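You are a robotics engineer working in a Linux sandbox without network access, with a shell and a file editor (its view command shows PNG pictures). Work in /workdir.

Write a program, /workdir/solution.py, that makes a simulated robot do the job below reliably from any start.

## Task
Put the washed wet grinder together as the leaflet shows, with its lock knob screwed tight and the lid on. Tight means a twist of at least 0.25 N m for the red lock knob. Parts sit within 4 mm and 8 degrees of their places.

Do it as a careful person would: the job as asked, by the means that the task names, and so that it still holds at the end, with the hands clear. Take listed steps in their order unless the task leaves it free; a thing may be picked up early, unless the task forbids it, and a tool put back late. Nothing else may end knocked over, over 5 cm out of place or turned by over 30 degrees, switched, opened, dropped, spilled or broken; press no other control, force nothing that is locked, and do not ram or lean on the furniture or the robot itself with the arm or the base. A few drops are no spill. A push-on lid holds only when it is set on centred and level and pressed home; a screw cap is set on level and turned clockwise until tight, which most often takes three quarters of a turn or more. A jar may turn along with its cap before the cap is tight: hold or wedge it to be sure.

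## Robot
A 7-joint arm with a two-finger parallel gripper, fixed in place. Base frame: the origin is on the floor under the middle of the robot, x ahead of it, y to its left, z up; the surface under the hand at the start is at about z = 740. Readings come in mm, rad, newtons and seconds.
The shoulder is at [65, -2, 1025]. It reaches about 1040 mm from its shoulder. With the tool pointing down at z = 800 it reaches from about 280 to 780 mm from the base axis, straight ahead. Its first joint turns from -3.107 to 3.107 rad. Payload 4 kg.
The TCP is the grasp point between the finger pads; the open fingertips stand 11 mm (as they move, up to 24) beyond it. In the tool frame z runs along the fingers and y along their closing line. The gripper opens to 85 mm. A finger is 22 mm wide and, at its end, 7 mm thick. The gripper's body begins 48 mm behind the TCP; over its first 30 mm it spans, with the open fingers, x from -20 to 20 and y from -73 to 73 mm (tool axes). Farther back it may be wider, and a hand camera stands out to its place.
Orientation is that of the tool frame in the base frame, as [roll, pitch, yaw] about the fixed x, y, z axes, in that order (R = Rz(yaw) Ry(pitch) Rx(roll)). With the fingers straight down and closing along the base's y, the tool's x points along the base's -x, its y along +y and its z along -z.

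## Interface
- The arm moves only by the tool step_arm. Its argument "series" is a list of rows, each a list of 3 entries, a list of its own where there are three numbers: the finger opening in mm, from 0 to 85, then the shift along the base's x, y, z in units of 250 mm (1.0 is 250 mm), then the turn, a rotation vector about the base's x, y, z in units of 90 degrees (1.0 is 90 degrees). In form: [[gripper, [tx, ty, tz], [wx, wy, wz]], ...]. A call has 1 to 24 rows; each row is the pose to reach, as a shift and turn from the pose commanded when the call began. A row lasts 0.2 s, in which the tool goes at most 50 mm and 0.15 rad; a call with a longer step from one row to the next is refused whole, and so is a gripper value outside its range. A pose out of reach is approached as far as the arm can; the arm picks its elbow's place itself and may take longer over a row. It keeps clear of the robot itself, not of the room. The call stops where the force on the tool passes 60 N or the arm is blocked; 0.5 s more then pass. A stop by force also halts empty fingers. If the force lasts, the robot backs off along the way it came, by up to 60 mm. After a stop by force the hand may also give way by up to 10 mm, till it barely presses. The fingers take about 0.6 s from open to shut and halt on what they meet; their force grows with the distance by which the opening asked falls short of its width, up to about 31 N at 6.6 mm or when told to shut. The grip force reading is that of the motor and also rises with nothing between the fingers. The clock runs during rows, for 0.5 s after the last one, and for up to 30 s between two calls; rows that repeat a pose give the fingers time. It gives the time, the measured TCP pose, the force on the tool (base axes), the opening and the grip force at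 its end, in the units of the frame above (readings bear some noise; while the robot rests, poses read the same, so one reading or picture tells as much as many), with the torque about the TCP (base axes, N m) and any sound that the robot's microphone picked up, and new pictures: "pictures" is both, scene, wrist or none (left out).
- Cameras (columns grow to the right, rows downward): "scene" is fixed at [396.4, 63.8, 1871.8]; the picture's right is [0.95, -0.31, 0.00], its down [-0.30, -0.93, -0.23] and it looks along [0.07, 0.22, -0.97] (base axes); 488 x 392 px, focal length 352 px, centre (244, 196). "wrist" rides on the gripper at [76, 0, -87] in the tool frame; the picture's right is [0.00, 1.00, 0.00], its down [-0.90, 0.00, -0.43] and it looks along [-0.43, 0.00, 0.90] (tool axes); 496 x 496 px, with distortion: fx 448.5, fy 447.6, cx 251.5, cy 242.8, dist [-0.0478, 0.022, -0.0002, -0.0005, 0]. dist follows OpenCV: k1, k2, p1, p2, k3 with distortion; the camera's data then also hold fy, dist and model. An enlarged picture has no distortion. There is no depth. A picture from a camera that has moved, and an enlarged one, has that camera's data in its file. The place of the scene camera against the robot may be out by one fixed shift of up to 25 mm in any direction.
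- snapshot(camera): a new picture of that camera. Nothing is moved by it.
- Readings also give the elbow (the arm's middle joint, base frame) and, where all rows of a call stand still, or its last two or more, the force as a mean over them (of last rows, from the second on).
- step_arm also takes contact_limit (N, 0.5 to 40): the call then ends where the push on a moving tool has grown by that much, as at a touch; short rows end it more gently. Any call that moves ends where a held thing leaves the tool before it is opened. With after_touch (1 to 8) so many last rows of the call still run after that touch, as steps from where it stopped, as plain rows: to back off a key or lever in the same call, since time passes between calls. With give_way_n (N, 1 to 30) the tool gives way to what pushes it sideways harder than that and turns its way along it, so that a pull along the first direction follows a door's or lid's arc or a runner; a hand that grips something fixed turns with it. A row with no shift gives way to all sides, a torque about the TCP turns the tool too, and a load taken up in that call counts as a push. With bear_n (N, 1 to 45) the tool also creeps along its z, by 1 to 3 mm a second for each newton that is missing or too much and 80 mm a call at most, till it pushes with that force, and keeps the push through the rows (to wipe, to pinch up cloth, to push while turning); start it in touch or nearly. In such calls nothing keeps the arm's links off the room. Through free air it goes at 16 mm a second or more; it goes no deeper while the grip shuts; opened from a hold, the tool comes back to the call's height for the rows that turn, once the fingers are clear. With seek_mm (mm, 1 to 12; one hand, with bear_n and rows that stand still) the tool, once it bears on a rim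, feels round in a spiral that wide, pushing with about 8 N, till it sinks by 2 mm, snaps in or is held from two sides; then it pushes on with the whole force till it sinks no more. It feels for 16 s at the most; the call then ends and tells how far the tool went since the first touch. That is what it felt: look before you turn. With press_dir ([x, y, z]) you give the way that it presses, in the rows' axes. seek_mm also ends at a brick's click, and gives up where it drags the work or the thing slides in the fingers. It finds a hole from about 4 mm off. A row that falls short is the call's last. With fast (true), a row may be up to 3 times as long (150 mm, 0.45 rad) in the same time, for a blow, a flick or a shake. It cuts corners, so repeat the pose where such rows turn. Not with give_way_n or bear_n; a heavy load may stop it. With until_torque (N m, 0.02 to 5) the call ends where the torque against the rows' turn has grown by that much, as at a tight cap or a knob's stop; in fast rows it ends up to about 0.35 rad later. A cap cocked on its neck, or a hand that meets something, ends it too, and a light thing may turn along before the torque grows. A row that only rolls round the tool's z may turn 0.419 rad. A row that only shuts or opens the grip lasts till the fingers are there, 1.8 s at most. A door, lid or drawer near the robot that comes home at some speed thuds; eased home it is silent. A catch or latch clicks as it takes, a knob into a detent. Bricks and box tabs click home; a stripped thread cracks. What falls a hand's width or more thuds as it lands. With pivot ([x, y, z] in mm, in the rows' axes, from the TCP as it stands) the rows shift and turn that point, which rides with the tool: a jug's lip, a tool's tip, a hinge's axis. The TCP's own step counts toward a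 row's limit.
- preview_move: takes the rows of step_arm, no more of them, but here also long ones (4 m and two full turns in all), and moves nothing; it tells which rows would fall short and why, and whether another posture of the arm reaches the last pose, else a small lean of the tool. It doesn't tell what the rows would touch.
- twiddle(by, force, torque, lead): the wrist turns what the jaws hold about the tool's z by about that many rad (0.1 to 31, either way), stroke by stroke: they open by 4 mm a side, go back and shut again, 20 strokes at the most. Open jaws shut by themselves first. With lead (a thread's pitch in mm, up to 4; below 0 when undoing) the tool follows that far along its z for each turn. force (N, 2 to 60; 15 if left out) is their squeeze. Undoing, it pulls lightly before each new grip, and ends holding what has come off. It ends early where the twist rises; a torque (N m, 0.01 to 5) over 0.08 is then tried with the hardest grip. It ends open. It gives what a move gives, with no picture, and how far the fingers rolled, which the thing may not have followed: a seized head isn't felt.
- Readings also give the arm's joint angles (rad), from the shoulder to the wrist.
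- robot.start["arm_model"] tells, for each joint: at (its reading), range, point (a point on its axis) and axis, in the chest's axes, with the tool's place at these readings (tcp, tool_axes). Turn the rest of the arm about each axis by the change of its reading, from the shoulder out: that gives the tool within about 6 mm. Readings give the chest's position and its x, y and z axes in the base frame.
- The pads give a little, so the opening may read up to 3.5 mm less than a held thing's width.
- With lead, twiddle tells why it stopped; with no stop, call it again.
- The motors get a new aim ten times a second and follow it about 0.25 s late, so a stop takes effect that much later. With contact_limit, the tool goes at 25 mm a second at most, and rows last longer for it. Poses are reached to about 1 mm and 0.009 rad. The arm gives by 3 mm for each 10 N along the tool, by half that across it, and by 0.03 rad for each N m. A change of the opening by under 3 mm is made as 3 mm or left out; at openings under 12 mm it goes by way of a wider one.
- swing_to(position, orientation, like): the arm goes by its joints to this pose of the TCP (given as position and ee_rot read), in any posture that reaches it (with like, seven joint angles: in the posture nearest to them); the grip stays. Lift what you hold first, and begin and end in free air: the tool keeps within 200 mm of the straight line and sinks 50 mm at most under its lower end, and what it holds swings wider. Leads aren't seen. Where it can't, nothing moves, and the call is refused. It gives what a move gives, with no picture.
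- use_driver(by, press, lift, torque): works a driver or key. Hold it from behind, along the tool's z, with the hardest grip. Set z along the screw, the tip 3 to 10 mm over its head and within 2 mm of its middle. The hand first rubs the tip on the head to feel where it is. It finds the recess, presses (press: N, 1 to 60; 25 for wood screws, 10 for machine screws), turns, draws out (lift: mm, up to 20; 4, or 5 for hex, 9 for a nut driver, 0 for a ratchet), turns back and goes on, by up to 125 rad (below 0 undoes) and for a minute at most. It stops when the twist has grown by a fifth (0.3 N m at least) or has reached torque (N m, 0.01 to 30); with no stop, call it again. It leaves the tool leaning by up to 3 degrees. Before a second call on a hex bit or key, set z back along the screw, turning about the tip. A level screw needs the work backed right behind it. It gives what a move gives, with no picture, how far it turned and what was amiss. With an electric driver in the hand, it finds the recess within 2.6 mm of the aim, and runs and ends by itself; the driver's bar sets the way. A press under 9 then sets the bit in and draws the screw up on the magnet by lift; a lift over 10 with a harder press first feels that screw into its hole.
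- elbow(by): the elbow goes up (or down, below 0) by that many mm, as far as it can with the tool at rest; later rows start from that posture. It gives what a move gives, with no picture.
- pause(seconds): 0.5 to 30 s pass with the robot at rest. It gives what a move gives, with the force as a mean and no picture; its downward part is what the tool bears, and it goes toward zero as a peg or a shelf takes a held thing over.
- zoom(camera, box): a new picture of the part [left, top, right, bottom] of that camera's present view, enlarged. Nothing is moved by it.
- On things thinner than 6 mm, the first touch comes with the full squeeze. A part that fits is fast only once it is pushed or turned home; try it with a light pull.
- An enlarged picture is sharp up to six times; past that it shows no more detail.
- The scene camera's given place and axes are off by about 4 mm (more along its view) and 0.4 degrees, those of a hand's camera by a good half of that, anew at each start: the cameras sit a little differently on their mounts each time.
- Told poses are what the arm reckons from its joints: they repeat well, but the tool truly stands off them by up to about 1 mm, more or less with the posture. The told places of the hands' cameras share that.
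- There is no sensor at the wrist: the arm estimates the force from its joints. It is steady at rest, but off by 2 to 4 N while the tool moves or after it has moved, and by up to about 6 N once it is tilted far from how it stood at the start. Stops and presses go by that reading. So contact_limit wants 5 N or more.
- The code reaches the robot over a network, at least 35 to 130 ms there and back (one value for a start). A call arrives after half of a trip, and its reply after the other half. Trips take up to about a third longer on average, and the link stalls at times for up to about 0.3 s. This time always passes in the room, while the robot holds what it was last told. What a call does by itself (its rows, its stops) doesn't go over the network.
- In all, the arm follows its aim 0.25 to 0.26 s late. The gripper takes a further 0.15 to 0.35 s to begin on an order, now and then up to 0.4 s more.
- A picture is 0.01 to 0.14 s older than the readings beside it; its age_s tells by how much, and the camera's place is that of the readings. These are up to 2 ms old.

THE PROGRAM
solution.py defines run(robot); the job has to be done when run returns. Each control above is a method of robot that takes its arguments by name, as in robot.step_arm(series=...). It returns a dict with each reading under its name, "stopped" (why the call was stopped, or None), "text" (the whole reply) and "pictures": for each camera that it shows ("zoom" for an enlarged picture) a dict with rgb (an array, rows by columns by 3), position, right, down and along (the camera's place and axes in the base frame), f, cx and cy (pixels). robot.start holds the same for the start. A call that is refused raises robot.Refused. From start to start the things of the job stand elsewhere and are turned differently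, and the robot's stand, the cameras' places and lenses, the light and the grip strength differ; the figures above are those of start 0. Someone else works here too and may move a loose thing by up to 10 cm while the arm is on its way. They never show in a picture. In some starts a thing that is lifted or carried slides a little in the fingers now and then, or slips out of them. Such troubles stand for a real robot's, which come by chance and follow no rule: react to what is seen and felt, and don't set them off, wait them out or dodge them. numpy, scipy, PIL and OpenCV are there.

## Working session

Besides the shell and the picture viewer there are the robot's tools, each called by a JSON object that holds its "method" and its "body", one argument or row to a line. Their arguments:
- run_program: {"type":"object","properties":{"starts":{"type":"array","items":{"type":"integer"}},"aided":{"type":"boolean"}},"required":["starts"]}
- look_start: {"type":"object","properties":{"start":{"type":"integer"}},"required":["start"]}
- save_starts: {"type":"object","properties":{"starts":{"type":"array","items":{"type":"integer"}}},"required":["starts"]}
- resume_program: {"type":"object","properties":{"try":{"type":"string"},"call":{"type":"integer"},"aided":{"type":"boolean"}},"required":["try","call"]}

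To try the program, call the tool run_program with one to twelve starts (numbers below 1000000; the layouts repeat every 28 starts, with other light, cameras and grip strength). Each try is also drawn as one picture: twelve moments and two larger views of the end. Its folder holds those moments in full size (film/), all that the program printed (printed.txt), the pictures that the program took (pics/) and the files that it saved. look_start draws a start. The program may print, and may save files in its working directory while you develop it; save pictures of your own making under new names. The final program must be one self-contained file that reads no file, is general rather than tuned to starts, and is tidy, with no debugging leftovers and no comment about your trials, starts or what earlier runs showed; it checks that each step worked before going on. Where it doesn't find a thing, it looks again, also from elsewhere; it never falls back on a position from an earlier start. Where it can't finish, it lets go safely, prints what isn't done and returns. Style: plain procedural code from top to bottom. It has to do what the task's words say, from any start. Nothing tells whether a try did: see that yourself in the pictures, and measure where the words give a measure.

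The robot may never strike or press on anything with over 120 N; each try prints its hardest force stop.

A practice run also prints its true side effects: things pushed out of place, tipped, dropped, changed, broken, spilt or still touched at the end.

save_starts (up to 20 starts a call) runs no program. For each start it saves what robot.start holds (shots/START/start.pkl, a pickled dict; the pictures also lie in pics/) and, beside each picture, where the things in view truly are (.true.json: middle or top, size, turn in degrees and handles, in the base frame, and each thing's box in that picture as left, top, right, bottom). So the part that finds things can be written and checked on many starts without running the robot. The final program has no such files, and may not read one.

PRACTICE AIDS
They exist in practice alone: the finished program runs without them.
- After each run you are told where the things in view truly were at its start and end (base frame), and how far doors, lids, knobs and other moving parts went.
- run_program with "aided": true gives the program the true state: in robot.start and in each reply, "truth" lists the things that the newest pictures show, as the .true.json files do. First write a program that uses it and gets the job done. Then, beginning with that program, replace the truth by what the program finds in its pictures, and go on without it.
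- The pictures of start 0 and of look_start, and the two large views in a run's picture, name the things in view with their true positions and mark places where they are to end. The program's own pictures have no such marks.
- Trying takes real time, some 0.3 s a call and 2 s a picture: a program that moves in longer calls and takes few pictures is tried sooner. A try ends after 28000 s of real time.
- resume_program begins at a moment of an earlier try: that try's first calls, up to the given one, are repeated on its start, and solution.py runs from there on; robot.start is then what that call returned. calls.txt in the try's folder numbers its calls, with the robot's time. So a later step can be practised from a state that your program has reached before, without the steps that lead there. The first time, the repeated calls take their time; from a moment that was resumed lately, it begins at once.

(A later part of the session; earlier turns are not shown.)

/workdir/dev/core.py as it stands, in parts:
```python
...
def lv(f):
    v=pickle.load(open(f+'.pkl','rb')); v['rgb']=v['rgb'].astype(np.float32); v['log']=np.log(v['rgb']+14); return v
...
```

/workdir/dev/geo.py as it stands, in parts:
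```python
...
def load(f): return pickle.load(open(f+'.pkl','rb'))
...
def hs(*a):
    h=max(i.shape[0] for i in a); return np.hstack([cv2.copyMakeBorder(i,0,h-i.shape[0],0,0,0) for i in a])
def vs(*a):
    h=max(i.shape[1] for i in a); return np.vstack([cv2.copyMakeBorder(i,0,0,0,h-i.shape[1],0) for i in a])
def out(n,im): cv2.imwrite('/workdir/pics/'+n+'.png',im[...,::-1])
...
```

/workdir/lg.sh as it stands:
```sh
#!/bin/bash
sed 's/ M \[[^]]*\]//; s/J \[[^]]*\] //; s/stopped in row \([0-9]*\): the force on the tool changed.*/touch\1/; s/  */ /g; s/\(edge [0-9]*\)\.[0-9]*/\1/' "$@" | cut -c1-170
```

{"method": "run_program", "body": {
  "starts": [1,2,11,17,104,105,106,107,108,109,110,111],
  "aided": true
}}

```text
start 1: the program ran to its end; ended at 840 s after 399 calls; force stops 0; side effects: none; picture: runs/021_start1/film.png
truly, at the start (base frame, mm): grinder base middle [376.0, 354.0, 859.0], turned -55.0 degrees; black drive coupling middle [495.0, 49.0, 751.0], turned -45.0 degrees; grinder drum middle [71.0, 585.0, 806.0], turned -43.0 degrees; green washer middle [544.0, 0.0, 749.0], turned -45.0 degrees; roller cradle middle [760.0, 216.0, 761.0], turned -45.0 degrees; black sleeve middle [552.0, 113.0, 754.0], turned -45.0 degrees; coil spring middle [598.0, 67.0, 755.0], turned -45.0 degrees; brass collar middle [725.0, -18.0, 748.0], turned -45.0 degrees; clear drum lid middle [236.0, 765.0, 783.0], turned -43.0 degrees; roller stone middle [637.0, 170.0, 784.0], turned -45.0 degrees; orange wiper middle [605.0, -31.0, 777.0], turned -45.0 degrees; roller stone middle [722.0, 85.0, 784.0], turned -45.0 degrees; orange wiper middle [655.0, -81.0, 777.0], turned -45.0 degrees; red lock knob middle [801.0, 62.0, 756.0],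 turned -45.0 degrees; blue tray middle [682.0, 95.0, 762.0], turned -45.0 degrees
truly, at the end (base frame, mm): grinder base middle [376.0, 355.0, 859.0], turned -55.0 degrees; grinder drum middle [349.0, 394.0, 889.0], turned -109.0 degrees; green washer middle [349.0, 394.0, 878.0], turned -11.0 degrees; roller cradle middle [350.0, 394.0, 900.0], turned -55.0 degrees; black sleeve middle [349.0, 395.0, 927.0], turned -115.0 degrees; clear drum lid middle [350.0, 394.0, 985.0], turned -66.0 degrees; roller stone middle [320.0, 438.0, 894.0], turned 125.0 degrees; orange wiper middle [288.0, 351.0, 891.0], turned 125.0 degrees; roller stone middle [381.0, 350.0, 894.0], turned -55.0 degrees; orange wiper middle [411.0, 437.0, 891.0], turned -55.0 degrees; red lock knob middle [349.0, 394.0, 980.0], turned 67.0 degrees

start 2: the program ran to its end; ended at 838 s after 397 calls; force stops 0; side effects: none; picture: runs/021_start2/film.png
truly, at the start (base frame, mm): grinder base middle [272.0, 486.0, 859.0], turned -50.0 degrees; black drive coupling middle [387.0, 159.0, 751.0], turned -44.0 degrees; grinder drum middle [-9.0, 691.0, 806.0], turned -47.0 degrees; green washer middle [437.0, 111.0, 749.0], turned -44.0 degrees; roller cradle middle [648.0, 331.0, 761.0], turned -44.0 degrees; black sleeve middle [442.0, 224.0, 754.0], turned -44.0 degrees; coil spring middle [489.0, 179.0, 755.0], turned -44.0 degrees; brass collar middle [618.0, 97.0, 748.0], turned -44.0 degrees; clear drum lid middle [169.0, 858.0, 783.0], turned -47.0 degrees; roller stone middle [526.0, 283.0, 784.0], turned -44.0 degrees; orange wiper middle [499.0, 81.0, 777.0], turned -44.0 degrees; roller stone middle [612.0, 200.0, 784.0], turned -44.0 degrees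; orange wiper middle [549.0, 33.0, 777.0], turned -44.0 degrees; red lock knob middle [692.0, 178.0, 756.0], turned -44.0 degrees; blue tray middle [573.0, 209.0, 762.0], turned -44.0 degrees
truly, at the end (base frame, mm): grinder base middle [272.0, 486.0, 859.0], turned -50.0 degrees; grinder drum middle [241.0, 523.0, 889.0], turned -110.0 degrees; green washer middle [242.0, 523.0, 878.0], turned -20.0 degrees; roller cradle middle [241.0, 523.0, 900.0], turned -47.0 degrees; black sleeve middle [242.0, 523.0, 927.0], turned -124.0 degrees; clear drum lid middle [242.0, 522.0, 985.0], turned -54.0 degrees; roller stone middle [279.0, 483.0, 894.0], turned -48.0 degrees; orange wiper middle [187.0, 471.0, 891.0], turned 133.0 degrees; roller stone middle [204.0, 562.0, 894.0], turned 132.0 degrees; orange wiper middle [296.0, 574.0, 891.0], turned -47.0 degrees; red lock knob middle [241.0, 523.0, 980.0], turned 72.0 degrees; grinder leaflet middle [552.0, 723.0, 873.0], turned -48.0 degrees

start 11: the program ran to its end; ended at 1116 s after 582 calls; force stops 0; side effects: none; picture: runs/021_start11/film.png
truly, at the start (base frame, mm): grinder base middle [423.0, 470.0, 859.0], turned -32.0 degrees; black drive coupling middle [532.0, 150.0, 751.0], turned -43.0 degrees; grinder drum middle [105.0, 668.0, 806.0], turned -44.0 degrees; green washer middle [583.0, 103.0, 749.0], turned -43.0 degrees; roller cradle middle [791.0, 325.0, 761.0], turned -43.0 degrees; black sleeve middle [586.0, 216.0, 754.0], turned -43.0 degrees; coil spring middle [634.0, 171.0, 755.0], turned -43.0 degrees; brass collar middle [764.0, 91.0, 748.0], turned -43.0 degrees; clear drum lid middle [275.0, 843.0, 783.0], turned -44.0 degrees; roller stone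 middle [670.0, 276.0, 784.0], turned -43.0 degrees; orange wiper middle [645.0, 74.0, 777.0], turned -43.0 degrees; roller stone middle [757.0, 194.0, 784.0], turned -43.0 degrees; orange wiper middle [696.0, 26.0, 777.0], turned -43.0 degrees; red lock knob middle [838.0, 173.0, 756.0], turned -43.0 degrees
truly, at the end (base frame, mm): grinder base middle [423.0, 470.0, 859.0], turned -32.0 degrees; grinder drum middle [383.0, 497.0, 889.0], turned -86.0 degrees; roller cradle middle [383.0, 496.0, 900.0], turned -32.0 degrees; black sleeve middle [383.0, 496.0, 927.0], turned -99.0 degrees; clear drum lid middle [383.0, 496.0, 985.0], turned -65.0 degrees; roller stone middle [338.0, 524.0, 894.0], turned 148.0 degrees; orange wiper middle [344.0, 432.0, 891.0], turned 148.0 degrees; roller stone middle [430.0, 467.0, 894.0], turned -33.0 degrees; orange wiper middle [423.0, 560.0, 891.0], turned -32.0 degrees; red lock knob middle [383.0, 496.0, 980.0], turned 88.0 degrees
The drum, attempt 1: it would not sink onto the coupling.
The drum, attempt 2: it would not sink onto the coupling.
The drum, attempt 3: it would not sink onto the coupling.

start 17: the program ran to its end; ended at 869 s after 404 calls; force stops 0; side effects: none; picture: runs/021_start17/film.png
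truly, at the start (base frame, mm): grinder base middle [491.0, -76.0, 859.0], turned -99.0 degrees; black drive coupling middle [385.0, -365.0, 751.0], turned -90.0 degrees; grinder drum middle [476.0, 299.0, 806.0], turned -91.0 degrees; green washer middle [385.0, -435.0, 749.0], turned -90.0 degrees; roller cradle middle [690.0, -435.0, 761.0], turned -90.0 degrees; black sleeve middle [470.0, -360.0, 754.0], turned -90.0 degrees; coil spring middle [470.0, -425.0, 755.0], turned -90.0 degrees; brass collar middle [500.0, -575.0, 748.0], turned -90.0 degrees; clear drum lid middle [719.0, 294.0, 783.0], turned -91.0 degrees; roller stone middle [571.0, -380.0, 784.0], turned -90.0 degrees; orange wiper middle [406.0, -500.0, 777.0], turned -90.0 degrees; roller stone middle [571.0, -500.0, 784.0], turned -90.0 degrees; orange wiper middle [406.0, -570.0, 777.0], turned -90.0 degrees; red lock knob middle [610.0, -573.0, 756.0], turned -90.0 degrees
truly, at the end (base frame, mm): grinder base middle [491.0, -76.0, 859.0], turned -99.0 degrees; grinder drum middle [499.0, -29.0, 889.0], turned -159.0 degrees; green washer middle [499.0, -29.0, 878.0], turned -46.0 degrees; roller cradle middle [499.0, -29.0, 900.0], turned -97.0 degrees; black sleeve middle [499.0, -29.0, 927.0], turned -148.0 degrees; brass collar middle [499.0, -28.0, 963.0], turned -46.0 degrees; clear drum lid middle [498.0, -29.0, 985.0], turned -120.0 degrees; roller stone middle [492.0, -84.0, 894.0], turned -98.0 degrees; orange wiper middle [573.0, -38.0, 891.0], turned -97.0 degrees; roller stone middle [505.0, 24.0, 894.0], turned 82.0 degrees; orange wiper middle [424.0, -21.0, 891.0], turned 83.0 degrees; red lock knob middle [498.0, -29.0, 980.0], turned 27.0 degrees

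start 104: the program ran to its end; ended at 1501 s after 749 calls; force stops 0; side effects: none; picture: runs/021_start104/film.png
truly, at the start (base frame, mm): grinder base middle [533.0, 63.0, 859.0], turned -77.0 degrees; black drive coupling middle [448.0, -221.0, 751.0], turned -89.0 degrees; grinder drum middle [477.0, 446.0, 806.0], turned -91.0 degrees; green washer middle [449.0, -291.0, 749.0], turned -89.0 degrees; roller cradle middle [754.0, -284.0, 761.0], turned -89.0 degrees; black sleeve middle [532.0, -214.0, 754.0], turned -89.0 degrees; coil spring middle [534.0, -279.0, 755.0], turned -89.0 degrees; brass collar middle [567.0, -428.0, 748.0], turned -89.0 degrees; clear drum lid middle [721.0, 444.0, 783.0], turned -91.0 degrees; roller stone middle [633.0, -231.0, 784.0], turned -89.0 degrees; orange wiper middle [472.0, -355.0, 777.0], turned -89.0 degrees; roller stone middle [636.0, -351.0, 784.0], turned -89.0 degrees; orange wiper middle [473.0, -425.0, 777.0], turned -89.0 degrees; red lock knob middle [677.0, -424.0, 756.0], turned -89.0 degrees; blue tray middle [615.0, -317.0, 762.0], turned -89.0 degrees
truly, at the end (base frame, mm): grinder base middle [533.0, 63.0, 859.0], turned -77.0 degrees; grinder drum middle [523.0, 110.0, 889.0], turned -110.0 degrees; green washer middle [523.0, 109.0, 878.0], turned -39.0 degrees; roller cradle middle [522.0, 109.0, 900.0], turned -74.0 degrees; black sleeve middle [523.0, 110.0, 927.0], turned -141.0 degrees; clear drum lid middle [522.0, 108.0, 985.0], turned -108.0 degrees; roller stone middle [507.0, 160.0, 894.0], turned 106.0 degrees; orange wiper middle [594.0, 129.0, 891.0], turned -74.0 degrees; roller stone middle [536.0, 57.0, 894.0], turned -76.0 degrees; orange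 wiper middle [450.0, 88.0, 891.0], turned 106.0 degrees; red lock knob middle [522.0, 109.0, 980.0], turned 53.0 degrees
The drum, attempt 1: it would not sink onto the coupling.
The wiper, attempt 1: it could not be made out.
The wiper, attempt 2: it could not be made out.
The wiper, attempt 3: it could not be made out.

start 105: the program ran to its end; ended at 170 s after 90 calls; force stops 0; side effects: none; picture: runs/021_start105/film.png
truly, at the start (base frame, mm): grinder base middle [449.0, -271.0, 859.0], turned -126.0 degrees; black drive coupling middle [170.0, -402.0, 751.0], turned -135.0 degrees; grinder drum middle [695.0, 34.0, 806.0], turned -136.0 degrees; green washer middle [121.0, -451.0, 749.0], turned -135.0 degrees; roller cradle middle [337.0, -666.0, 761.0], turned -135.0 degrees; black sleeve middle [234.0, -458.0, 754.0], turned -135.0 degrees; coil spring middle [188.0, -504.0, 755.0], turned -135.0 degrees; brass collar middle [104.0, -632.0, 748.0], turned -135.0 degrees; clear drum lid middle [864.0, -142.0, 783.0], turned -136.0 degrees; roller stone middle [291.0, -543.0, 784.0], turned -135.0 degrees; orange wiper middle [90.0, -512.0, 777.0], turned -135.0 degrees; roller stone middle [207.0, -628.0, 784.0], turned -135.0 degrees; orange wiper middle [41.0, -562.0, 777.0], turned -135.0 degrees; red lock knob middle [183.0, -708.0, 756.0], turned -135.0 degrees
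truly, at the end (base frame, mm): grinder base middle [449.0, -271.0, 859.0], turned -126.0 degrees; black drive coupling middle [477.0, -231.0, 833.0], turned -66.0 degrees; grinder drum middle [687.0, 31.0, 806.0], turned -137.0 degrees; green washer middle [121.0, -451.0, 749.0], turned -135.0 degrees; roller cradle middle [337.0, -666.0, 761.0], turned -135.0 degrees; black sleeve middle [234.0, -458.0, 754.0], turned -135.0 degrees; coil spring middle [188.0, -504.0, 755.0], turned -135.0 degrees; brass collar middle [104.0, -632.0, 748.0], turned -135.0 degrees; clear drum lid middle [863.0, -142.0, 783.0], turned -136.0 degrees; roller stone middle [291.0, -543.0, 784.0], turned -135.0 degrees; orange wiper middle [90.0, -512.0, 777.0], turned -135.0 degrees; roller stone middle [207.0, -628.0, 784.0], turned -135.0 degrees; orange wiper middle [41.0, -562.0, 777.0], turned -135.0 degrees; red lock knob middle [183.0, -708.0, 756.0], turned -135.0 degrees; blue tray middle [778.0, -55.0, 746.0], turned -136.0 degrees
The drum, attempt 1: it slipped out of the fingers.
The drum, attempt 2: it slipped out of the fingers.
The drum, attempt 3: it slipped out of the fingers.
The drum, attempt 4: it slipped out of the fingers.
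Not finished: the drum could not be put in.

start 106: the program ran to its end; ended at 818 s after 397 calls; force stops 0; side effects: none; picture: runs/021_start106/film.png
truly, at the start (base frame, mm): grinder base middle [372.0, 416.0, 859.0], turned -68.0 degrees; black drive coupling middle [458.0, 97.0, 751.0], turned -47.0 degrees; grinder drum middle [44.0, 611.0, 806.0], turned -42.0 degrees; green washer middle [505.0, 46.0, 749.0], turned -47.0 degrees; roller cradle middle [729.0, 253.0, 761.0], turned -47.0 degrees; black sleeve middle [517.0, 158.0, 754.0], turned -47.0 degrees; coil spring middle [561.0, 111.0, 755.0], turned -47.0 degrees; brass collar middle [685.0, 21.0, 748.0], turned -47.0 degrees; clear drum lid middle [208.0, 791.0, 783.0], turned -42.0 degrees; roller stone middle [604.0, 212.0, 784.0], turned -47.0 degrees; orange wiper middle [565.0, 12.0, 777.0], turned -47.0 degrees; roller stone middle [685.0, 124.0, 784.0], turned -47.0 degrees; orange wiper middle [612.0, -39.0, 777.0], turned -47.0 degrees; red lock knob middle [764.0, 97.0, 756.0], turned -47.0 degrees; blue tray middle [647.0, 136.0, 762.0], turned -47.0 degrees
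truly, at the end (base frame, mm): grinder base middle [372.0, 417.0, 859.0], turned -68.0 degrees; grinder drum middle [355.0, 461.0, 889.0], turned -128.0 degrees; green washer middle [354.0, 461.0, 878.0], turned -31.0 degrees; roller cradle middle [353.0, 460.0, 900.0], turned -67.0 degrees; black sleeve middle [354.0, 461.0, 927.0], turned -134.0 degrees; clear drum lid middle [355.0, 461.0, 985.0], turned -64.0 degrees; roller stone middle [331.0, 511.0, 894.0], turned 113.0 degrees; orange wiper middle [285.0, 431.0, 891.0], turned 113.0 degrees; roller stone middle [375.0, 410.0, 894.0], turned -67.0 degrees; orange wiper middle [422.0, 490.0, 891.0], turned -67.0 degrees; red lock knob middle [354.0, 461.0, 980.0], turned 53.0 degrees; grinder leaflet middle [644.0, 648.0, 873.0], turned -49.0 degrees

start 107: the program ran to its end; ended at 164 s after 90 calls; force stops 0; side effects: none; picture: runs/021_start107/film.png
truly, at the start (base frame, mm): grinder base middle [377.0, 447.0, 859.0], turned -53.0 degrees; black drive coupling middle [495.0, 120.0, 751.0], turned -45.0 degrees; grinder drum middle [69.0, 657.0, 806.0], turned -50.0 degrees; green washer middle [544.0, 71.0, 749.0], turned -45.0 degrees; roller cradle middle [760.0, 286.0, 761.0], turned -45.0 degrees; black sleeve middle [552.0, 184.0, 754.0], turned -45.0 degrees; coil spring middle [598.0, 138.0, 755.0], turned -45.0 degrees; brass collar middle [725.0, 53.0, 748.0], turned -45.0 degrees; clear drum lid middle [256.0, 814.0, 783.0], turned -50.0 degrees; roller stone middle [637.0, 241.0, 784.0], turned -45.0 degrees; orange wiper middle [605.0, 40.0, 777.0], turned -45.0 degrees; roller stone middle [722.0, 156.0, 784.0], turned -45.0 degrees; orange wiper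 middle [655.0, -10.0, 777.0], turned -45.0 degrees; red lock knob middle [801.0, 132.0, 756.0], turned -45.0 degrees; blue tray middle [682.0, 166.0, 762.0], turned -45.0 degrees
truly, at the end (base frame, mm): grinder base middle [377.0, 447.0, 859.0], turned -53.0 degrees; black drive coupling middle [348.0, 485.0, 833.0], turned -49.0 degrees; grinder drum middle [70.0, 649.0, 806.0], turned -50.0 degrees; green washer middle [544.0, 71.0, 749.0], turned -45.0 degrees; roller cradle middle [760.0, 286.0, 761.0], turned -45.0 degrees; black sleeve middle [552.0, 184.0, 754.0], turned -45.0 degrees; coil spring middle [598.0, 138.0, 755.0], turned -45.0 degrees; brass collar middle [725.0, 53.0, 748.0], turned -45.0 degrees; clear drum lid middle [256.0, 813.0, 783.0], turned -50.0 degrees; roller stone middle [637.0, 241.0, 784.0], turned -45.0 degrees; orange wiper middle [605.0, 40.0, 777.0], turned -45.0 degrees; roller stone middle [722.0, 156.0, 784.0], turned -45.0 degrees; orange wiper middle [655.0, -10.0, 777.0], turned -45.0 degrees; red lock knob middle [801.0, 132.0, 756.0], turned -45.0 degrees; blue tray middle [163.0, 734.0, 746.0], turned -50.0 degrees
The drum, attempt 1: it slipped out of the fingers.
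The drum, attempt 2: it slipped out of the fingers.
The drum, attempt 3: it slipped out of the fingers.
The drum, attempt 4: it slipped out of the fingers.
Not finished: the drum could not be put in.

start 108: the program ran to its end; ended at 683 s after 403 calls; force stops 0; side effects: none; picture: runs/021_start108/film.png
truly, at the start (base frame, mm): grinder base middle [402.0, 432.0, 859.0], turned -45.0 degrees; black drive coupling middle [499.0, 124.0, 751.0], turned -46.0 degrees; grinder drum middle [88.0, 671.0, 806.0], turned -46.0 degrees; green washer middle [547.0, 73.0, 749.0], turned -46.0 degrees; roller cradle middle [768.0, 284.0, 761.0], turned -46.0 degrees; black sleeve middle [557.0, 186.0, 754.0], turned -46.0 degrees; coil spring middle [602.0, 139.0, 755.0], turned -46.0 degrees; brass collar middle [727.0, 51.0, 748.0], turned -46.0 degrees; clear drum lid middle [264.0, 840.0, 783.0], turned -46.0 degrees; roller stone middle [644.0, 241.0, 784.0], turned -46.0 degrees; orange wiper middle [607.0, 41.0, 777.0], turned -46.0 degrees; roller stone middle [727.0, 154.0, 784.0], turned -46.0 degrees; orange wiper middle [656.0, -10.0, 777.0], turned -46.0 degrees; red lock knob middle [806.0, 129.0, 756.0], turned -46.0 degrees
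truly, at the end (base frame, mm): grinder base middle [402.0, 432.0, 859.0], turned -45.0 degrees; grinder drum middle [368.0, 466.0, 889.0], turned -48.0 degrees; green washer middle [368.0, 465.0, 878.0], turned -10.0 degrees; roller cradle middle [368.0, 465.0, 900.0], turned -42.0 degrees; black sleeve middle [368.0, 465.0, 927.0], turned -113.0 degrees; coil spring middle [369.0, 464.0, 948.0], turned -15.0 degrees; brass collar middle [369.0, 465.0, 963.0], turned 0.0 degrees; clear drum lid middle [264.0, 840.0, 783.0], turned -46.0 degrees; roller stone middle [409.0, 428.0, 894.0], turned -44.0 degrees; orange wiper middle [418.0, 520.0, 892.0], turned -42.0 degrees; roller stone middle [327.0, 501.0, 894.0], turned 137.0 degrees; orange wiper middle [317.0, 410.0, 891.0], turned 138.0 degrees; red lock knob middle [368.0, 465.0, 987.0], turned 13.0 degrees; grinder leaflet middle [630.0, 689.0, 873.0], turned -51.0 degrees; blue tray middle [176.0, 756.0, 746.0], turned -46.0 degrees
Not finished: the knob did not get tight.

start 109: the program ran to its end; ended at 173 s after 94 calls; force stops 0; side effects: none; picture: runs/021_start109/film.png
truly, at the start (base frame, mm): grinder base middle [535.0, 44.0, 859.0], turned -81.0 degrees; black drive coupling middle [382.0, -264.0, 751.0], turned -91.0 degrees; grinder drum middle [444.0, 390.0, 806.0], turned -88.0 degrees; green washer middle [381.0, -334.0, 749.0], turned -91.0 degrees; roller cradle middle [686.0, -338.0, 761.0], turned -91.0 degrees; black sleeve middle [467.0, -260.0, 754.0], turned -91.0 degrees; coil spring middle [466.0, -325.0, 755.0], turned -91.0 degrees; brass collar middle [494.0, -475.0, 748.0], turned -91.0 degrees; clear drum lid middle [688.0, 397.0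, 783.0], turned -88.0 degrees; roller stone middle [567.0, -281.0, 784.0], turned -91.0 degrees; orange wiper middle [401.0, -399.0, 777.0], turned -91.0 degrees; roller stone middle [566.0, -401.0, 784.0], turned -91.0 degrees; orange wiper middle [400.0, -469.0, 777.0], turned -91.0 degrees; red lock knob middle [604.0, -475.0, 756.0], turned -91.0 degrees
truly, at the end (base frame, mm): grinder base middle [535.0, 44.0, 859.0], turned -81.0 degrees; black drive coupling middle [528.0, 91.0, 833.0], turned -21.0 degrees; grinder drum middle [438.0, 379.0, 806.0], turned -89.0 degrees; green washer middle [381.0, -334.0, 749.0], turned -91.0 degrees; roller cradle middle [686.0, -338.0, 761.0], turned -91.0 degrees; black sleeve middle [467.0, -260.0, 754.0], turned -91.0 degrees; coil spring middle [466.0, -325.0, 755.0], turned -91.0 degrees; brass collar middle [494.0, -475.0, 748.0], turned -91.0 degrees; clear drum lid middle [687.0, 399.0, 783.0], turned -89.0 degrees; roller stone middle [567.0, -281.0, 784.0], turned -91.0 degrees; orange wiper middle [401.0, -399.0, 777.0], turned -91.0 degrees; roller stone middle [566.0, -401.0, 784.0], turned -91.0 degrees; orange wiper middle [400.0, -469.0, 777.0], turned -91.0 degrees; red lock knob middle [604.0, -475.0, 756.0], turned -91.0 degrees; blue tray middle [564.0, 395.0, 746.0], turned -89.0 degrees
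The drum, attempt 1: it slipped out of the fingers.
The drum, attempt 2: it slipped out of the fingers.
The drum, attempt 3: it slipped out of the fingers.
The drum, attempt 4: it slipped out of the fingers.
Not finished: the drum could not be put in.

start 110: the program ran to its end; ended at 248 s after 158 calls; force stops 0; side effects: none; picture: runs/021_start110/film.png
truly, at the start (base frame, mm): grinder base middle [304.0, 480.0, 859.0], turned -62.0 degrees; black drive coupling middle [424.0, 191.0, 751.0], turned -45.0 degrees; grinder drum middle [-18.0, 693.0, 806.0], turned -45.0 degrees; green washer middle [474.0, 141.0, 749.0], turned -45.0 degrees; roller cradle middle [689.0, 357.0, 761.0], turned -45.0 degrees; black sleeve middle [481.0, 255.0, 754.0], turned -45.0 degrees; coil spring middle [527.0, 209.0, 755.0], turned -45.0 degrees; brass collar middle [654.0, 124.0, 748.0], turned -45.0 degrees; clear drum lid middle [153.0, 867.0, 783.0], turned -45.0 degrees; roller stone middle [566.0, 312.0, 784.0], turned -45.0 degrees; orange wiper middle [535.0, 110.0, 777.0], turned -45.0 degrees; roller stone middle [651.0, 227.0, 784.0], turned -45.0 degrees; orange wiper middle [584.0, 61.0, 777.0], turned -45.0 degrees; red lock knob middle [730.0, 203.0, 756.0], turned -45.0 degrees; blue tray middle [612.0, 237.0, 762.0], turned -45.0 degrees
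truly, at the end (base frame, mm): grinder base middle [304.0, 480.0, 859.0], turned -62.0 degrees; grinder drum middle [281.0, 522.0, 889.0], turned -47.0 degrees; roller cradle middle [689.0, 357.0, 761.0], turned -45.0 degrees; brass collar middle [654.0, 124.0, 748.0], turned -45.0 degrees; clear drum lid middle [153.0, 866.0, 783.0], turned -45.0 degrees; roller stone middle [566.0, 312.0, 784.0], turned -45.0 degrees; roller stone middle [651.0, 227.0, 784.0], turned -45.0 degrees; orange wiper middle [584.0, 61.0, 777.0], turned -45.0 degrees; red lock knob middle [730.0, 203.0, 756.0], turned -45.0 degrees
The drum, attempt 1: it would not sink onto the coupling.
The drum, attempt 2: it slipped out of the fingers.
The drum, attempt 3: the arm was held up on its way.
The drum, attempt 4: the arm was held up on its way.
Not finished: the drum could not be put in.

start 111: the program ran to its end; ended at 410 s after 306 calls; force stops 0; side effects: none; picture: runs/021_start111/film.png
truly, at the start (base frame, mm): grinder base middle [429.0, 314.0, 859.0], turned -35.0 degrees; black drive coupling middle [530.0, 14.0, 751.0], turned -45.0 degrees; grinder drum middle [84.0, 526.0, 806.0], turned -46.0 degrees; green washer middle [580.0, -35.0, 749.0], turned -45.0 degrees; roller cradle middle [795.0, 180.0, 761.0], turned -45.0 degrees; black sleeve middle [587.0, 78.0, 754.0], turned -45.0 degrees; coil spring middle [633.0, 32.0, 755.0], turned -45.0 degrees; brass collar middle [760.0, -53.0, 748.0], turned -45.0 degrees; clear drum lid middle [261.0, 694.0, 783.0], turned -46.0 degrees; roller stone middle [672.0, 135.0, 784.0], turned -45.0 degrees; orange wiper middle [641.0, -66.0, 777.0], turned -45.0 degrees; roller stone middle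 [757.0, 50.0, 784.0], turned -45.0 degrees; orange wiper middle [690.0, -116.0, 777.0], turned -45.0 degrees; red lock knob middle [837.0, 26.0, 756.0], turned -45.0 degrees
truly, at the end (base frame, mm): grinder base middle [429.0, 314.0, 859.0], turned -35.0 degrees; black drive coupling middle [389.0, 341.0, 833.0], turned 25.0 degrees; grinder drum middle [84.0, 526.0, 806.0], turned -46.0 degrees; green washer middle [580.0, -35.0, 749.0], turned -45.0 degrees; roller cradle middle [795.0, 180.0, 761.0], turned -45.0 degrees; black sleeve middle [587.0, 78.0, 754.0], turned -45.0 degrees; coil spring middle [633.0, 32.0, 755.0], turned -45.0 degrees; brass collar middle [760.0, -53.0, 748.0], turned -45.0 degrees; clear drum lid middle [261.0, 694.0, 783.0], turned -46.0 degrees; roller stone middle [672.0, 135.0, 784.0], turned -45.0 degrees; orange wiper middle [641.0, -66.0, 777.0], turned -45.0 degrees; roller stone middle [757.0, 50.0, 784.0], turned -45.0 degrees; orange wiper middle [690.0, -116.0, 777.0], turned -45.0 degrees; red lock knob middle [837.0, 26.0, 756.0], turned -45.0 degrees
The drum, attempt 1: it could not be made out.
Not finished: the drum was not found.
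```

```bash
cd /workdir && for s in 1 2 17 106 108 105 107 109; do echo "--- $s"; sed -n '/== drum/,/== washer/p' runs/021_start$s/log.txt | grep -v -E "cand" | ./lg.sh | awk '!/^ fit/ || NR<6' | head -9 | cut -c1-130; done
```

```text
--- 1
== drum 88.0
 fit 15 [ 71.5 585.8 744. ] yaw -42.5 tilt 0.0 share 0.98 moved [ 0.1 -1.6 0. 0. 0. 0. ]
 shut t105 [73.1, 576.5, 796.4] F [1.9, -0.4, 5.6] g 34.0 j3/7 [-21. -7.] 
 fit 16 [348.5 395.7 995.4] yaw -115.8 tilt 0.3 share 0.98 moved [-0.1 -0.6 -0. 0.2 0.1 -0. ]
 fit 16 [350.7 396.1 996.4] yaw -115.8 tilt 2.9 share 0.98 moved [-1.4 1.2 1. 2.4 1.5 -0. ]
 KEY 863.4
 low 827.5 t133 [342.4, 389.4, 879.9] F [-0.8, -1.4, -11.4] g 34.0 j3/7 [ -9. -47.] touch10
CHECK drum True share 0.83 [ 0.1 1.7 0. 1. 0.7 -0. ] colour 0.44
TRUE drum ([350.0, 394.0, 889.0], -109.0, 0)
--- 2
== drum 110.4
 fit 23 [ -8.9 691.2 744.2] yaw -47.1 tilt 0.0 share 0.98 moved [-0.4 0.3 0.1 -0. -0. -0. ]
 shut t128 [-7.9, 681.8, 796.8] F [2.5, -0.2, 2.6] g 34.3 j3/7 [-62. -42.] 
 fit 24 [241.6 522.3 995.1] yaw -109.7 tilt 0.3 share 0.97 moved [-0.1 -0.4 0.4 0.1 -0.1 -0. ]
 fit 24 [243.4 523.4 996.6] yaw -109.7 tilt 2.5 share 0.96 moved [-1.8 0.9 1.9 1.4 1.8 0. ]
 low 827.8 t154 [232.9, 516.6, 880.0] F [-0.3, 0.4, -14.3] g 33.9 j3/7 [-55. -93.] touch10
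CHECK drum True share 0.76 [ 0.4 0.1 0.6 0.6 -1.3 0. ] colour 0.45
TRUE drum ([241.0, 523.0, 889.0], -110.0, 0)
== washer 160.9
--- 17
== drum 88.3
 fit 15 [475.5 299.3 744.2] yaw -91.1 tilt 0.0 share 0.98 moved [-0.7 -0.3 0.2 0. -0. 0. ]
 shut t106 [469.1, 292.3, 796.0] F [1.1, 3.4, 2.5] g 34.0 j3/7 [-28. -19.] 
 fit 16 [498.4 -28.8 995.4] yaw -159.2 tilt 0.5 share 0.95 moved [ 0.5 0.5 0.1 0.2 0.1 -0. ]
 fit 16 [500.2 -30.1 996.5] yaw -159.1 tilt 3.1 share 0.96 moved [-0.8 2.4 1.2 2.4 1.4 0. ]
 low 827.8 t130 [488.9, -26.3, 879.5] F [1.2, 2.1, -14.3] g 34.0 j3/7 [-26. -52.] touch10
CHECK drum True share 0.84 [ 0.3 1. -0. 0.4 0.3 -0. ] colour 0.42
TRUE drum ([499.0, -29.0, 889.0], -159.0, 0)
== washer 136.9
--- 106
== drum 100.3
 fit 21 [ 44.2 610.2 744.1] yaw -42.0 tilt 0.0 share 0.98 moved [-0.3 -0.2 0.1 -0. 0. -0. ]
 shut t117 [46.1, 601.1, 796.7] F [0.2, -1.4, 4.8] g 34.0 j3/7 [-22. -10.] 
 fit 22 [354.4 459.4 995.9] yaw -127.6 tilt 0.4 share 0.97 moved [ 0.4 0.5 0.4 0. -0. 0. ]
 fit 22 [356.5 459.6 997.3] yaw -127.6 tilt 2.6 share 0.98 moved [-1.1 2. 1.8 1.8 1.5 0. ]
 low 827.7 t143 [344.6, 457.9, 879.9] F [0.0, -0.6, -10.3] g 34.0 j3/7 [ -3. -69.] 
CHECK drum True share 0.78 [ 0.3 1.8 1. 1.4 0.3 -0. ] colour 0.48
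TRUE drum ([354.0, 461.0, 889.0], -128.0, 0)
== washer 150.6
--- 108
== drum 89.5
 fit 15 [ 89.7 670.5 744.3] yaw -46.5 tilt 0.0 share 0.99 moved [-0.6 -0.4 0.2 -0. -0. -0. ]
 shut t106 [91.0, 659.7, 796.6] F [2.0, 0.1, 3.2] g 34.0 j3/7 [-30. -13.] 
 fit 16 [369.2 464.1 996.3] yaw -104.7 tilt 0.1 share 0.96 moved [ 0.2 -0.1 0.4 0.1 -0.1 0. ]
 fit 16 [371.3 465.2 997.9] yaw -104.7 tilt 2.4 share 0.97 moved [-1.4 1.6 2.1 1.9 1.5 0. ]
 KEY 845.3
 KEY 832.5
 KEY 833.2
 KEY 834.1
--- 105
== drum 91.9
 fit 16 [694.1 33.5 744. ] yaw -136.2 tilt 0.0 share 0.97 moved [-1. -1.1 -0. 0. -0. 0. ]
 shut t109 [684.7, 32.7, 796.3] F [0.3, 2.3, 2.8] g 34.0 j3/7 [-3. 7.] 
STOP t111 [685.8, 32.1, 837.0] F [-1.1, 1.2, 0.4] g 10.9 j3/7 [-3. 6.] stopped in row 5: the held thing left the tool; the command
MISHAP it slipped out of the fingers t111 [685.8, 32.1, 837.0] F [-1.1, 1.2, 0.4] g 10.9 j3/7 [-3. 6.] stopped in row 5: the held 
TRUE drum ([693.0, 34.0, 806.0], -136.0, 0)
 shut t129 [682.1, 31.6, 796.7] F [-2.6, 0.0, 2.4] g 34.0 j3/7 [-3. 7.] 
STOP t131 [682.4, 32.0, 833.3] F [-0.7, 0.7, -0.8] g 0.0 j3/7 [-3. 7.] stopped in row 5: the held thing left the tool; the command
MISHAP it slipped out of the fingers t131 [682.4, 32.0, 833.3] F [-0.7, 0.7, -0.8] g 0.0 j3/7 [-3. 7.] stopped in row 5: the held 
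--- 107
== drum 89.1
 fit 15 [ 68.7 657.3 744.1] yaw -50.5 tilt 0.0 share 0.98 moved [ 0.4 0.1 0.1 0. -0. -0. ]
 shut t106 [69.4, 647.7, 796.3] F [0.0, -0.8, 3.2] g 34.0 j3/7 [-40. -33.] 
STOP t107 [69.6, 649.1, 836.6] F [-1.0, 0.3, 1.2] g 0.0 j3/7 [-43. -30.] stopped in row 5: the held thing left the tool; the comma
MISHAP it slipped out of the fingers t107 [69.6, 649.1, 836.6] F [-1.0, 0.3, 1.2] g 0.0 j3/7 [-43. -30.] stopped in row 5: the hel
TRUE drum ([70.0, 656.0, 806.0], -50.0, 0)
 shut t125 [69.5, 646.1, 796.3] F [-0.5, -1.0, 4.6] g 34.0 j3/7 [-39. -33.] 
STOP t126 [70.6, 647.1, 837.2] F [0.3, 0.1, 2.0] g 0.0 j3/7 [-42. -30.] stopped in row 5: the held thing left the tool; the comman
MISHAP it slipped out of the fingers t126 [70.6, 647.1, 837.2] F [0.3, 0.1, 2.0] g 0.0 j3/7 [-42. -30.] stopped in row 5: the held
--- 109
== drum 95.4
 fit 16 [444.1 389. 744. ] yaw -88.4 tilt 0.0 share 0.90 moved [-0.3 -0.2 -0.1 0. 0. 0. ]
 shut t112 [438.4, 380.1, 797.4] F [-3.1, -0.2, 5.1] g 34.1 j3/7 [-13. -3.] 
STOP t114 [439.0, 381.3, 835.7] F [-2.0, 1.1, -0.8] g 0.0 j3/7 [-17. -1.] stopped in row 5: the held thing left the tool; the comm
MISHAP it slipped out of the fingers t114 [439.0, 381.3, 835.7] F [-2.0, 1.1, -0.8] g 0.0 j3/7 [-17. -1.] stopped in row 5: the he
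TRUE drum ([443.0, 389.0, 806.0], -88.0, 0)
 shut t132 [436.1, 379.6, 797.2] F [-4.8, 1.0, 4.1] g 34.5 j3/7 [-14. -2.] 
STOP t134 [438.3, 380.0, 836.8] F [-1.9, 1.5, -0.2] g 0.0 j3/7 [-17. -1.] stopped in row 5: the held thing left the tool; the comm
MISHAP it slipped out of the fingers t134 [438.3, 380.0, 836.8] F [-1.9, 1.5, -0.2] g 0.0 j3/7 [-17. -1.] stopped in row 5: the he
```

```bash
cd /workdir && for s in 11 104 110 111; do echo "--- $s"; sed -n '/== drum/,/== washer/p' runs/021_start$s/log.txt | ./lg.sh | awk '/KEY/{k=k" "$2; next} k{print "KEY" k; k=""} {print}' | head -16 | cut -c1-140; done
```

```text
--- 11
== drum 86.2
 cand drum [106.2 668.2 744. ] -0 1.50 -0.01
 fit 15 [106. 668. 744.] yaw -44.1 tilt 0.0 share 0.94 moved [-0. -0.3 0. -0. -0. 0. ]
 shut t103 [108.0, 658.1, 797.4] F [-0.9, -1.3, 4.9] g 34.0 j3/7 [-18. 5.] 
 fit 16 [382.4 494.1 993.5] yaw -92.4 tilt 0.2 share 0.85 moved [ 0.8 -0.4 0.6 -0.1 -0.1 0. ]
 fit 16 [384.3 496.2 996.2] yaw -92.4 tilt 2.4 share 0.97 moved [-1.4 1.4 3.2 1.8 1.7 0. ]
SLID [-1.4 1.4 3.2 1.8 1.7 0. ]
KEY 830.1 830.2 830.0 830.0 829.9 830.2 830.3 830.0 830.0 830.1 830.0
MISHAP it would not sink onto the coupling t168 [390.3, 488.2, 881.2] F [0.6, -1.0, -18.2] g 34.0 j3/7 [-42. 65.] 
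TRUE drum ([383.0, 496.0, 890.0], -16.0, 0)
MISS [ 2. -0.4 -5.7 -0.5 0.7 0.5] 6 bow: [146.0, 265.2, 1339.9] joints allow a turn about the tool's z of: [3.491, -3.665] chest position: [
MISS [ 4.8 0.2 -5.1 0.4 0.5 -0.1] 0 lbow: [151.1, 305.9, 1298.0] joints allow a turn about the tool's z of: [3.491, -3.84] chest position: [
 low 747.5 t183 [105.3, 658.6, 798.0] F [0.6, -1.5, -11.1] g 34.0 j3/7 [-20. -19.] touch21
 cand drum [106.4 667.6 744. ] 0 1.50 -0.01
 fit 18 [106.3 667.5 743.9] yaw -57.6 tilt 0.0 share 0.92 moved [-0. -0.2 -0.1 0. 0. 0. ]
 shut t202 [105.1, 657.8, 797.2] F [-1.1, -2.7, 2.9] g 34.3 j3/7 [-18. -19.] 
--- 104
== drum 86.3
 cand drum [478.9 446.2 744. ] 0 1.50 -0.01
 fit 15 [477.8 446.2 743.8] yaw -90.3 tilt 0.0 share 0.94 moved [-0. -1. -0.2 0. 0. -0. ]
 shut t103 [471.8, 438.3, 797.1] F [0.6, -0.7, 5.6] g 33.9 j3/7 [-26. -22.] 
 fit 16 [523. 109.7 993.6] yaw -137.2 tilt 0.1 share 0.62 moved [-0.5 0.3 -0.1 -0. -0.1 -0. ]
 fit 16 [525. 109. 988.7] yaw -137.2 tilt 3.1 share 0.95 moved [-1.4 2.1 -5. 2.7 1.5 -0. ]
SLID [-1.4 2.1 -5. 2.7 1.5 -0. ]
KEY 829.5 829.8 829.6 829.6 829.8 831.8 833.3 834.6 835.1 835.8 835.5
MISHAP it would not sink onto the coupling t166 [522.8, 99.2, 896.3] F [-0.1, 0.1, -15.5] g 33.9 j3/7 [-59. 55.] 
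TRUE drum ([523.0, 109.0, 898.0], -60.0, 1)
 low 750.4 t179 [472.5, 439.0, 809.2] F [2.7, 2.7, -11.2] g 33.9 j3/7 [-30. -29.] touch5
 cand drum [480.4 446.3 743.8] 0 1.47 -0.03
 fit 18 [479. 446.6 743.6] yaw -96.5 tilt 0.0 share 0.94 moved [-0.2 -1.4 -0.1 0. 0. 0. ]
 shut t197 [472.2, 439.5, 797.1] F [-0.8, -0.4, 7.3] g 33.9 j3/7 [-26. -34.] 
 fit 19 [522.8 107.9 995. ] yaw -137.2 tilt 0.4 share 0.91 moved [ 0.4 -0.1 0.3 0.1 -0. -0. ]
 fit 19 [526.4 107.8 997.7] yaw -137.1 tilt 4.0 share 0.96 moved [-2.2 2.4 2.9 3. 2.5 0. ]
--- 110
== drum 92.9
 cand drum [-17.9 692.3 744.1] -0 1.42 -0.01
 fit 16 [-18.3 692.3 743.8] yaw -44.7 tilt 0.0 share 0.91 moved [-0.3 -0.3 -0.3 0. 0. 0. ]
 shut t110 [-17.0, 682.0, 797.2] F [0.6, -0.5, 3.7] g 34.0 j3/7 [-50. -34.] 
MISS [-5.1 3.2 10. 0.9 -0.9 0.3] 1 elbow: [203.9, 173.0, 1380.0] joints allow a turn about the tool's z of: [1.92, -4.538] chest position: [
 fit 17 [280.5 522.8 993.4] yaw -121.4 tilt 0.6 share 0.95 moved [-0.2 -0.3 -0.9 0.3 0.3 -0. ]
 fit 17 [281.9 522.5 993.2] yaw -121.4 tilt 2.3 share 0.98 moved [-0.7 1. -1.1 2.1 1.1 -0. ]
KEY 829.5 829.6 829.7 829.8 830.0 830.2 830.3 830.4 830.6 831.1 830.8
MISHAP it would not sink onto the coupling t173 [282.7, 512.1, 888.0] F [-1.5, -2.5, -17.7] g 34.0 j3/7 [-67. -3.] 
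TRUE drum ([281.0, 523.0, 892.0], -45.0, 0)
STOP t174 [281.6, 515.1, 965.9] F [-0.6, -5.4, -7.0] g 8.0 j3/7 [-73. 1.] stopped in row 4: the held thing left the tool; the commanded pose
MISHAP it slipped out of the fingers t174 [281.6, 515.1, 965.9] F [-0.6, -5.4, -7.0] g 8.0 j3/7 [-73. 1.] stopped in row 4: the held thing l
TRUE drum ([281.0, 522.0, 889.0], -47.0, 0)
MOVED drum [279.4 526.3] None
TRUE drum ([281.0, 522.0, 889.0], -47.0, 0)
SEARCH drum [279.4 526.3 744. ]
--- 111
== drum 156.6
MOVED drum [ 55.8 547.4] None
TRUE drum ([84.0, 526.0, 806.0], -46.0, 0)
SEARCH drum [ 55.8 547.4 743.9]
MOVED drum [ 68.7 552. ] [ 83.4 522.3]
TRUE drum ([84.0, 526.0, 806.0], -46.0, 0)
MOVED drum [ 83.4 522.3] None
TRUE drum ([84.0, 526.0, 806.0], -46.0, 0)
SEARCH drum [ 83.4 522.3 744.2]
MOVED drum [ 82.8 523. ] None
TRUE drum ([84.0, 526.0, 806.0], -46.0, 0)
SEARCH drum [ 82.8 523. 744.3]
 cand drum [ 85.1 522.3 744.1] -0 1.31 -0.03
MOVED drum [ 85.1 522.3] None
TRUE drum ([84.0, 526.0, 806.0], -46.0, 0)
SEARCH drum [ 85.1 522.3 744.1]
```

```bash
cd /workdir && python - <<'E'
import json,glob
f=glob.glob('shots/3/pics/*scene*.true.json')[0]
t=json.load(open(f)); t=t['things'] if isinstance(t,dict) else t
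for x in t:
    if 'drum' in x['name'] or 'knob' in x['name']: print(x)
E
echo; sed -n '/== knob/,$p' runs/021_start108/log.txt | grep -v cand | cut -c1-200; echo;  sed -n '/== wiper/,/== sleeve/p' runs/021_start104/log.txt | ./lg.sh | cut -c1-130| head -24
```

```text
{'name': 'grinder drum', 'centre': [548.0, 413.0, 806.0], 'size': [214.0, 214.0, 125.0], 'yaw': -92.0, 'tilt': 0, 'foot_top_z': [744.0, 869.0], 'box': [47, 194, 145, 283]}
{'name': 'clear drum lid', 'centre': [792.0, 404.0, 783.0], 'size': [217.0, 217.0, 78.0], 'yaw': -92.0, 'tilt': 0, 'foot_top_z': [744.0, 822.0], 'box': [67, 123, 144, 196]}
{'name': 'red lock knob', 'centre': [710.0, -473.0, 756.0], 'size': [44.0, 44.0, 25.0], 'yaw': -90.0, 'tilt': 0, 'foot_top_z': [744.0, 769.0], 'box': [404, 144, 422, 161]}

== knob 560.7
  fit 81 [806.4 127.3 744.6] yaw 13.3 tilt 0.1 share 0.98 moved [ 0.9  0.1  0.6 -0.1  0.   0.1]
 shut t575 [803.9, 127.0, 777.5] F [0.8, 2.2, -0.2] g 43.6 j3/7 [-24.  -2.]   
 low 744.5 t585 [544.3, 71.2, 777.4] F [1.1, 2.1, -0.1] g 43.6 j3/7 [-20. -24.] stopped in row 10: the force on the tool changed by as much as was asked; the commanded pose now lies on the r  
  fit 83 [547.3  71.3 744.6] yaw 8.6 tilt 0.1 share 0.98 moved [ 0.2  0.3  0.1 -0.1 -0.  -0. ]
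 shut t599 [547.7, 70.1, 775.5] F [1.0, 1.6, 0.1] g 43.6 j3/7 [-23. -20.]   
  shaft 84 [368.6 463.8 979.4] share 0.47
  fit 86 [351.  419.1 993.2] yaw 105.1 tilt 0.2 share 0.39 moved [ 1.   0.9  0.   0.   0.  -0.1]
  fit 86 [351.5 419.2 983.7] yaw 105.4 tilt 2.4 share 0.91 moved [ 0.8  0.4 -9.5  1.  -1.9  0.2]
SLID [ 0.8  0.4 -9.5  1.  -1.9  0.2]
 twiddle t653 [365.3, 466.0, 1023.5] F [0.6, 0.7, -1.5] g 0.0 j3/7 [-31.   5.] the grip shut on nothing  6.807
 twiddle t658 [367.6, 465.3, 1023.7] F [1.8, 1.3, 0.2] g 0.0 j3/7 [-37.  34.] the jaws are shut, and hold nothing  0.0
 twiddle t662 [367.7, 465.4, 1023.7] F [-0.3, 0.2, 0.2] g 0.0 j3/7 [-37.  33.] the jaws are shut, and hold nothing  0.0
 twiddle t666 [366.7, 465.5, 1023.8] F [0.6, 2.0, -0.2] g 0.0 j3/7 [-37.  33.] the jaws are shut, and hold nothing  0.0
 twiddle t670 [368.2, 464.9, 1023.5] F [0.4, -0.2, 0.3] g 0.0 j3/7 [-37.  33.] the jaws are shut, and hold nothing  0.0
 twiddle t674 [367.1, 465.7, 1023.6] F [0.8, 0.7, -0.3] g 0.0 j3/7 [-37.  33.] the jaws are shut, and hold nothing  0.0
 twiddle t678 [367.4, 465.2, 1024.0] F [1.0, 0.8, -0.5] g 0.0 j3/7 [-37.  33.] the jaws are shut, and hold nothing  0.0
 twiddle t682 [367.3, 465.2, 1023.6] F [1.4, 1.1, 0.2] g 0.0 j3/7 [-37.  33.] the jaws are shut, and hold nothing  0.0
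UNFINISHED the knob did not get tight

== wiper 425.9
 cand wiper [ 456.5 -426.1 782.8] 1 1.66 -0.54
MOVED wiper [ 488.6 -357.1] None
TRUE wiper ([472.0, -355.0, 777.0], -89.0, 0) ([473.0, -425.0, 777.0], -89.0, 0)
SEARCH wiper [ 488.6 -357.1 782. ]
 cand wiper [ 457.3 -427.2 782.5] 1 1.78 -0.54
 cand wiper [ 457.3 -427.2 782.4] 1 1.75 -0.54
 cand wiper [ 488.4 -356.4 782.3] -179 1.69 -0.01
 cand wiper [ 488.3 -356.5 782.3] -179 1.68 -0.01
 cand wiper [ 456.5 -425.9 782.9] 0 1.76 -0.54
 cand wiper [ 456.6 -425.9 782.8] 0 1.57 -0.54
MOVED wiper [ 488.4 -356.4] None
TRUE wiper ([472.0, -355.0, 777.0], -89.0, 0) ([473.0, -425.0, 777.0], -89.0, 0)
SEARCH wiper [ 488.4 -356.4 782.3]
 cand wiper [ 457.7 -427.2 782.3] 1 1.77 -0.54
 cand wiper [ 457.7 -427.2 782.4] 1 1.76 -0.54
 cand wiper [ 488.5 -356.5 782.3] -179 1.66 -0.00
 cand wiper [ 488.5 -356.5 782.3] -179 1.65 -0.00
 cand wiper [ 456.7 -426.1 782.9] 1 1.87 -0.54
 cand wiper [ 456.7 -426.1 782.9] 1 1.68 -0.54
MOVED wiper [ 488.5 -356.5] None
TRUE wiper ([472.0, -355.0, 777.0], -89.0, 0) ([473.0, -425.0, 777.0], -89.0, 0)
SEARCH wiper [ 488.5 -356.5 782.3]
 cand wiper [ 457.8 -427.1 782.3] 1 1.79 -0.54
```

```bash
cd /workdir/dev && grep -n -B1 -A3 "== wiper" ../runs/021_start104/log.txt | head -3 | cut -c1-80; grep " fit" ../runs/021_start104/log.txt | sed -n '30,60p' | awk '{printf "%s ",$2}'; echo; grep " fit" ../runs/021_start111/log.txt | awk '{printf "%s ",$2}'; cat geo.py | grep -n "^def" 
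```

```text
111-TRUE stone ([507.0, 160.0, 894.0], 106.0, 4) ([537.0, 57.0, 894.0], -76.0, 6
112:== wiper 425.9
113-  cand wiper [ 456.5 -426.1  782.8] 1 1.66 -0.54
43 44 44 46 46 47 134 135 135 136 138 138 143 144 144 145 147 147 149 152 152 154 154 156 159 159 161 161 163 166 166 
31 34 34 36 36 3:def load(f): return pickle.load(open(f+'.pkl','rb'))
4:def proj(p,X):
11:def ray(p,u):
17:def onz(p,u,z):
19:def onplane(p,u,o,n):
21:def tri(*a):
27:def ortho(p,o,ex,ey,w,h,s):
33:def grid(im,s,step=10):
40:def hs(*a):
42:def vs(*a):
44:def out(n,im): cv2.imwrite('/workdir/pics/'+n+'.png',im[...,::-1])
45:def bright(im,g=0.6): return ((im/255.)**g*255).astype(np.uint8)
```

```bash
cd /workdir/dev && python - <<'E'
from core import *
a=[lv('../runs/021_start104/v%03d'%k) for k in (48,49,50,51)]
b=[lv('../runs/021_start111/v%03d'%k) for k in (3,4,37,38)]
f=lambda v: cv2.resize(v['rgb'].astype(np.uint8),(330,330),interpolation=cv2.INTER_AREA)
out('a',vs(hs(*map(f,a)),hs(*map(f,b))))
E
head -20 ../runs/021_start111/log.txt | cut -c1-80
```

```text
calibrate [ 1.4  0.1  1.3 -0.   0.  -0. ] 0.7350893
found wiper [ 676.2 -127.4] 45 1.85
found base [386.2 339.8] -35 1.83
found sleeve [583.2  78.6] -0 1.78
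found wiper [625.8 -78.9] 46 1.77
found knob [835.2  26.9] 12 1.69
found coupling [527.5  16.2] 16 1.67
found lid [259.4 691.5] -0 1.66
found washer [576.6 -35.3] 0 1.61
found stone [670.8 134.5] 138 1.54
found collar [758.6 -53. ] 0 1.49
found cradle [794.2 179.9] 135 1.43
found stone [753.5  52.4] 137 1.42
found drum [ 55.8 547.4] -0 1.25
== coupling 106.7
  cand coupling [528.2  15.7 744.4] 15 1.36 -0.01
  fit 31 [526.6  15.8 744.6] yaw 14.8 tilt 0.0 share 0.89 moved [-1.5  0.5  0.4 
 shut t127 [519.4, 17.7, 769.7] F [-1.6, -0.6, -0.2] g 50.0 j3/7 [ -58. -109.]  
  shaft 32 [387.4 339.6 979.3] share 0.70
  fit 34 [337.  320.3 994.5] yaw 85.4 tilt 0.8 share 0.74 moved [ 1.7  0.7 -0.1 
```

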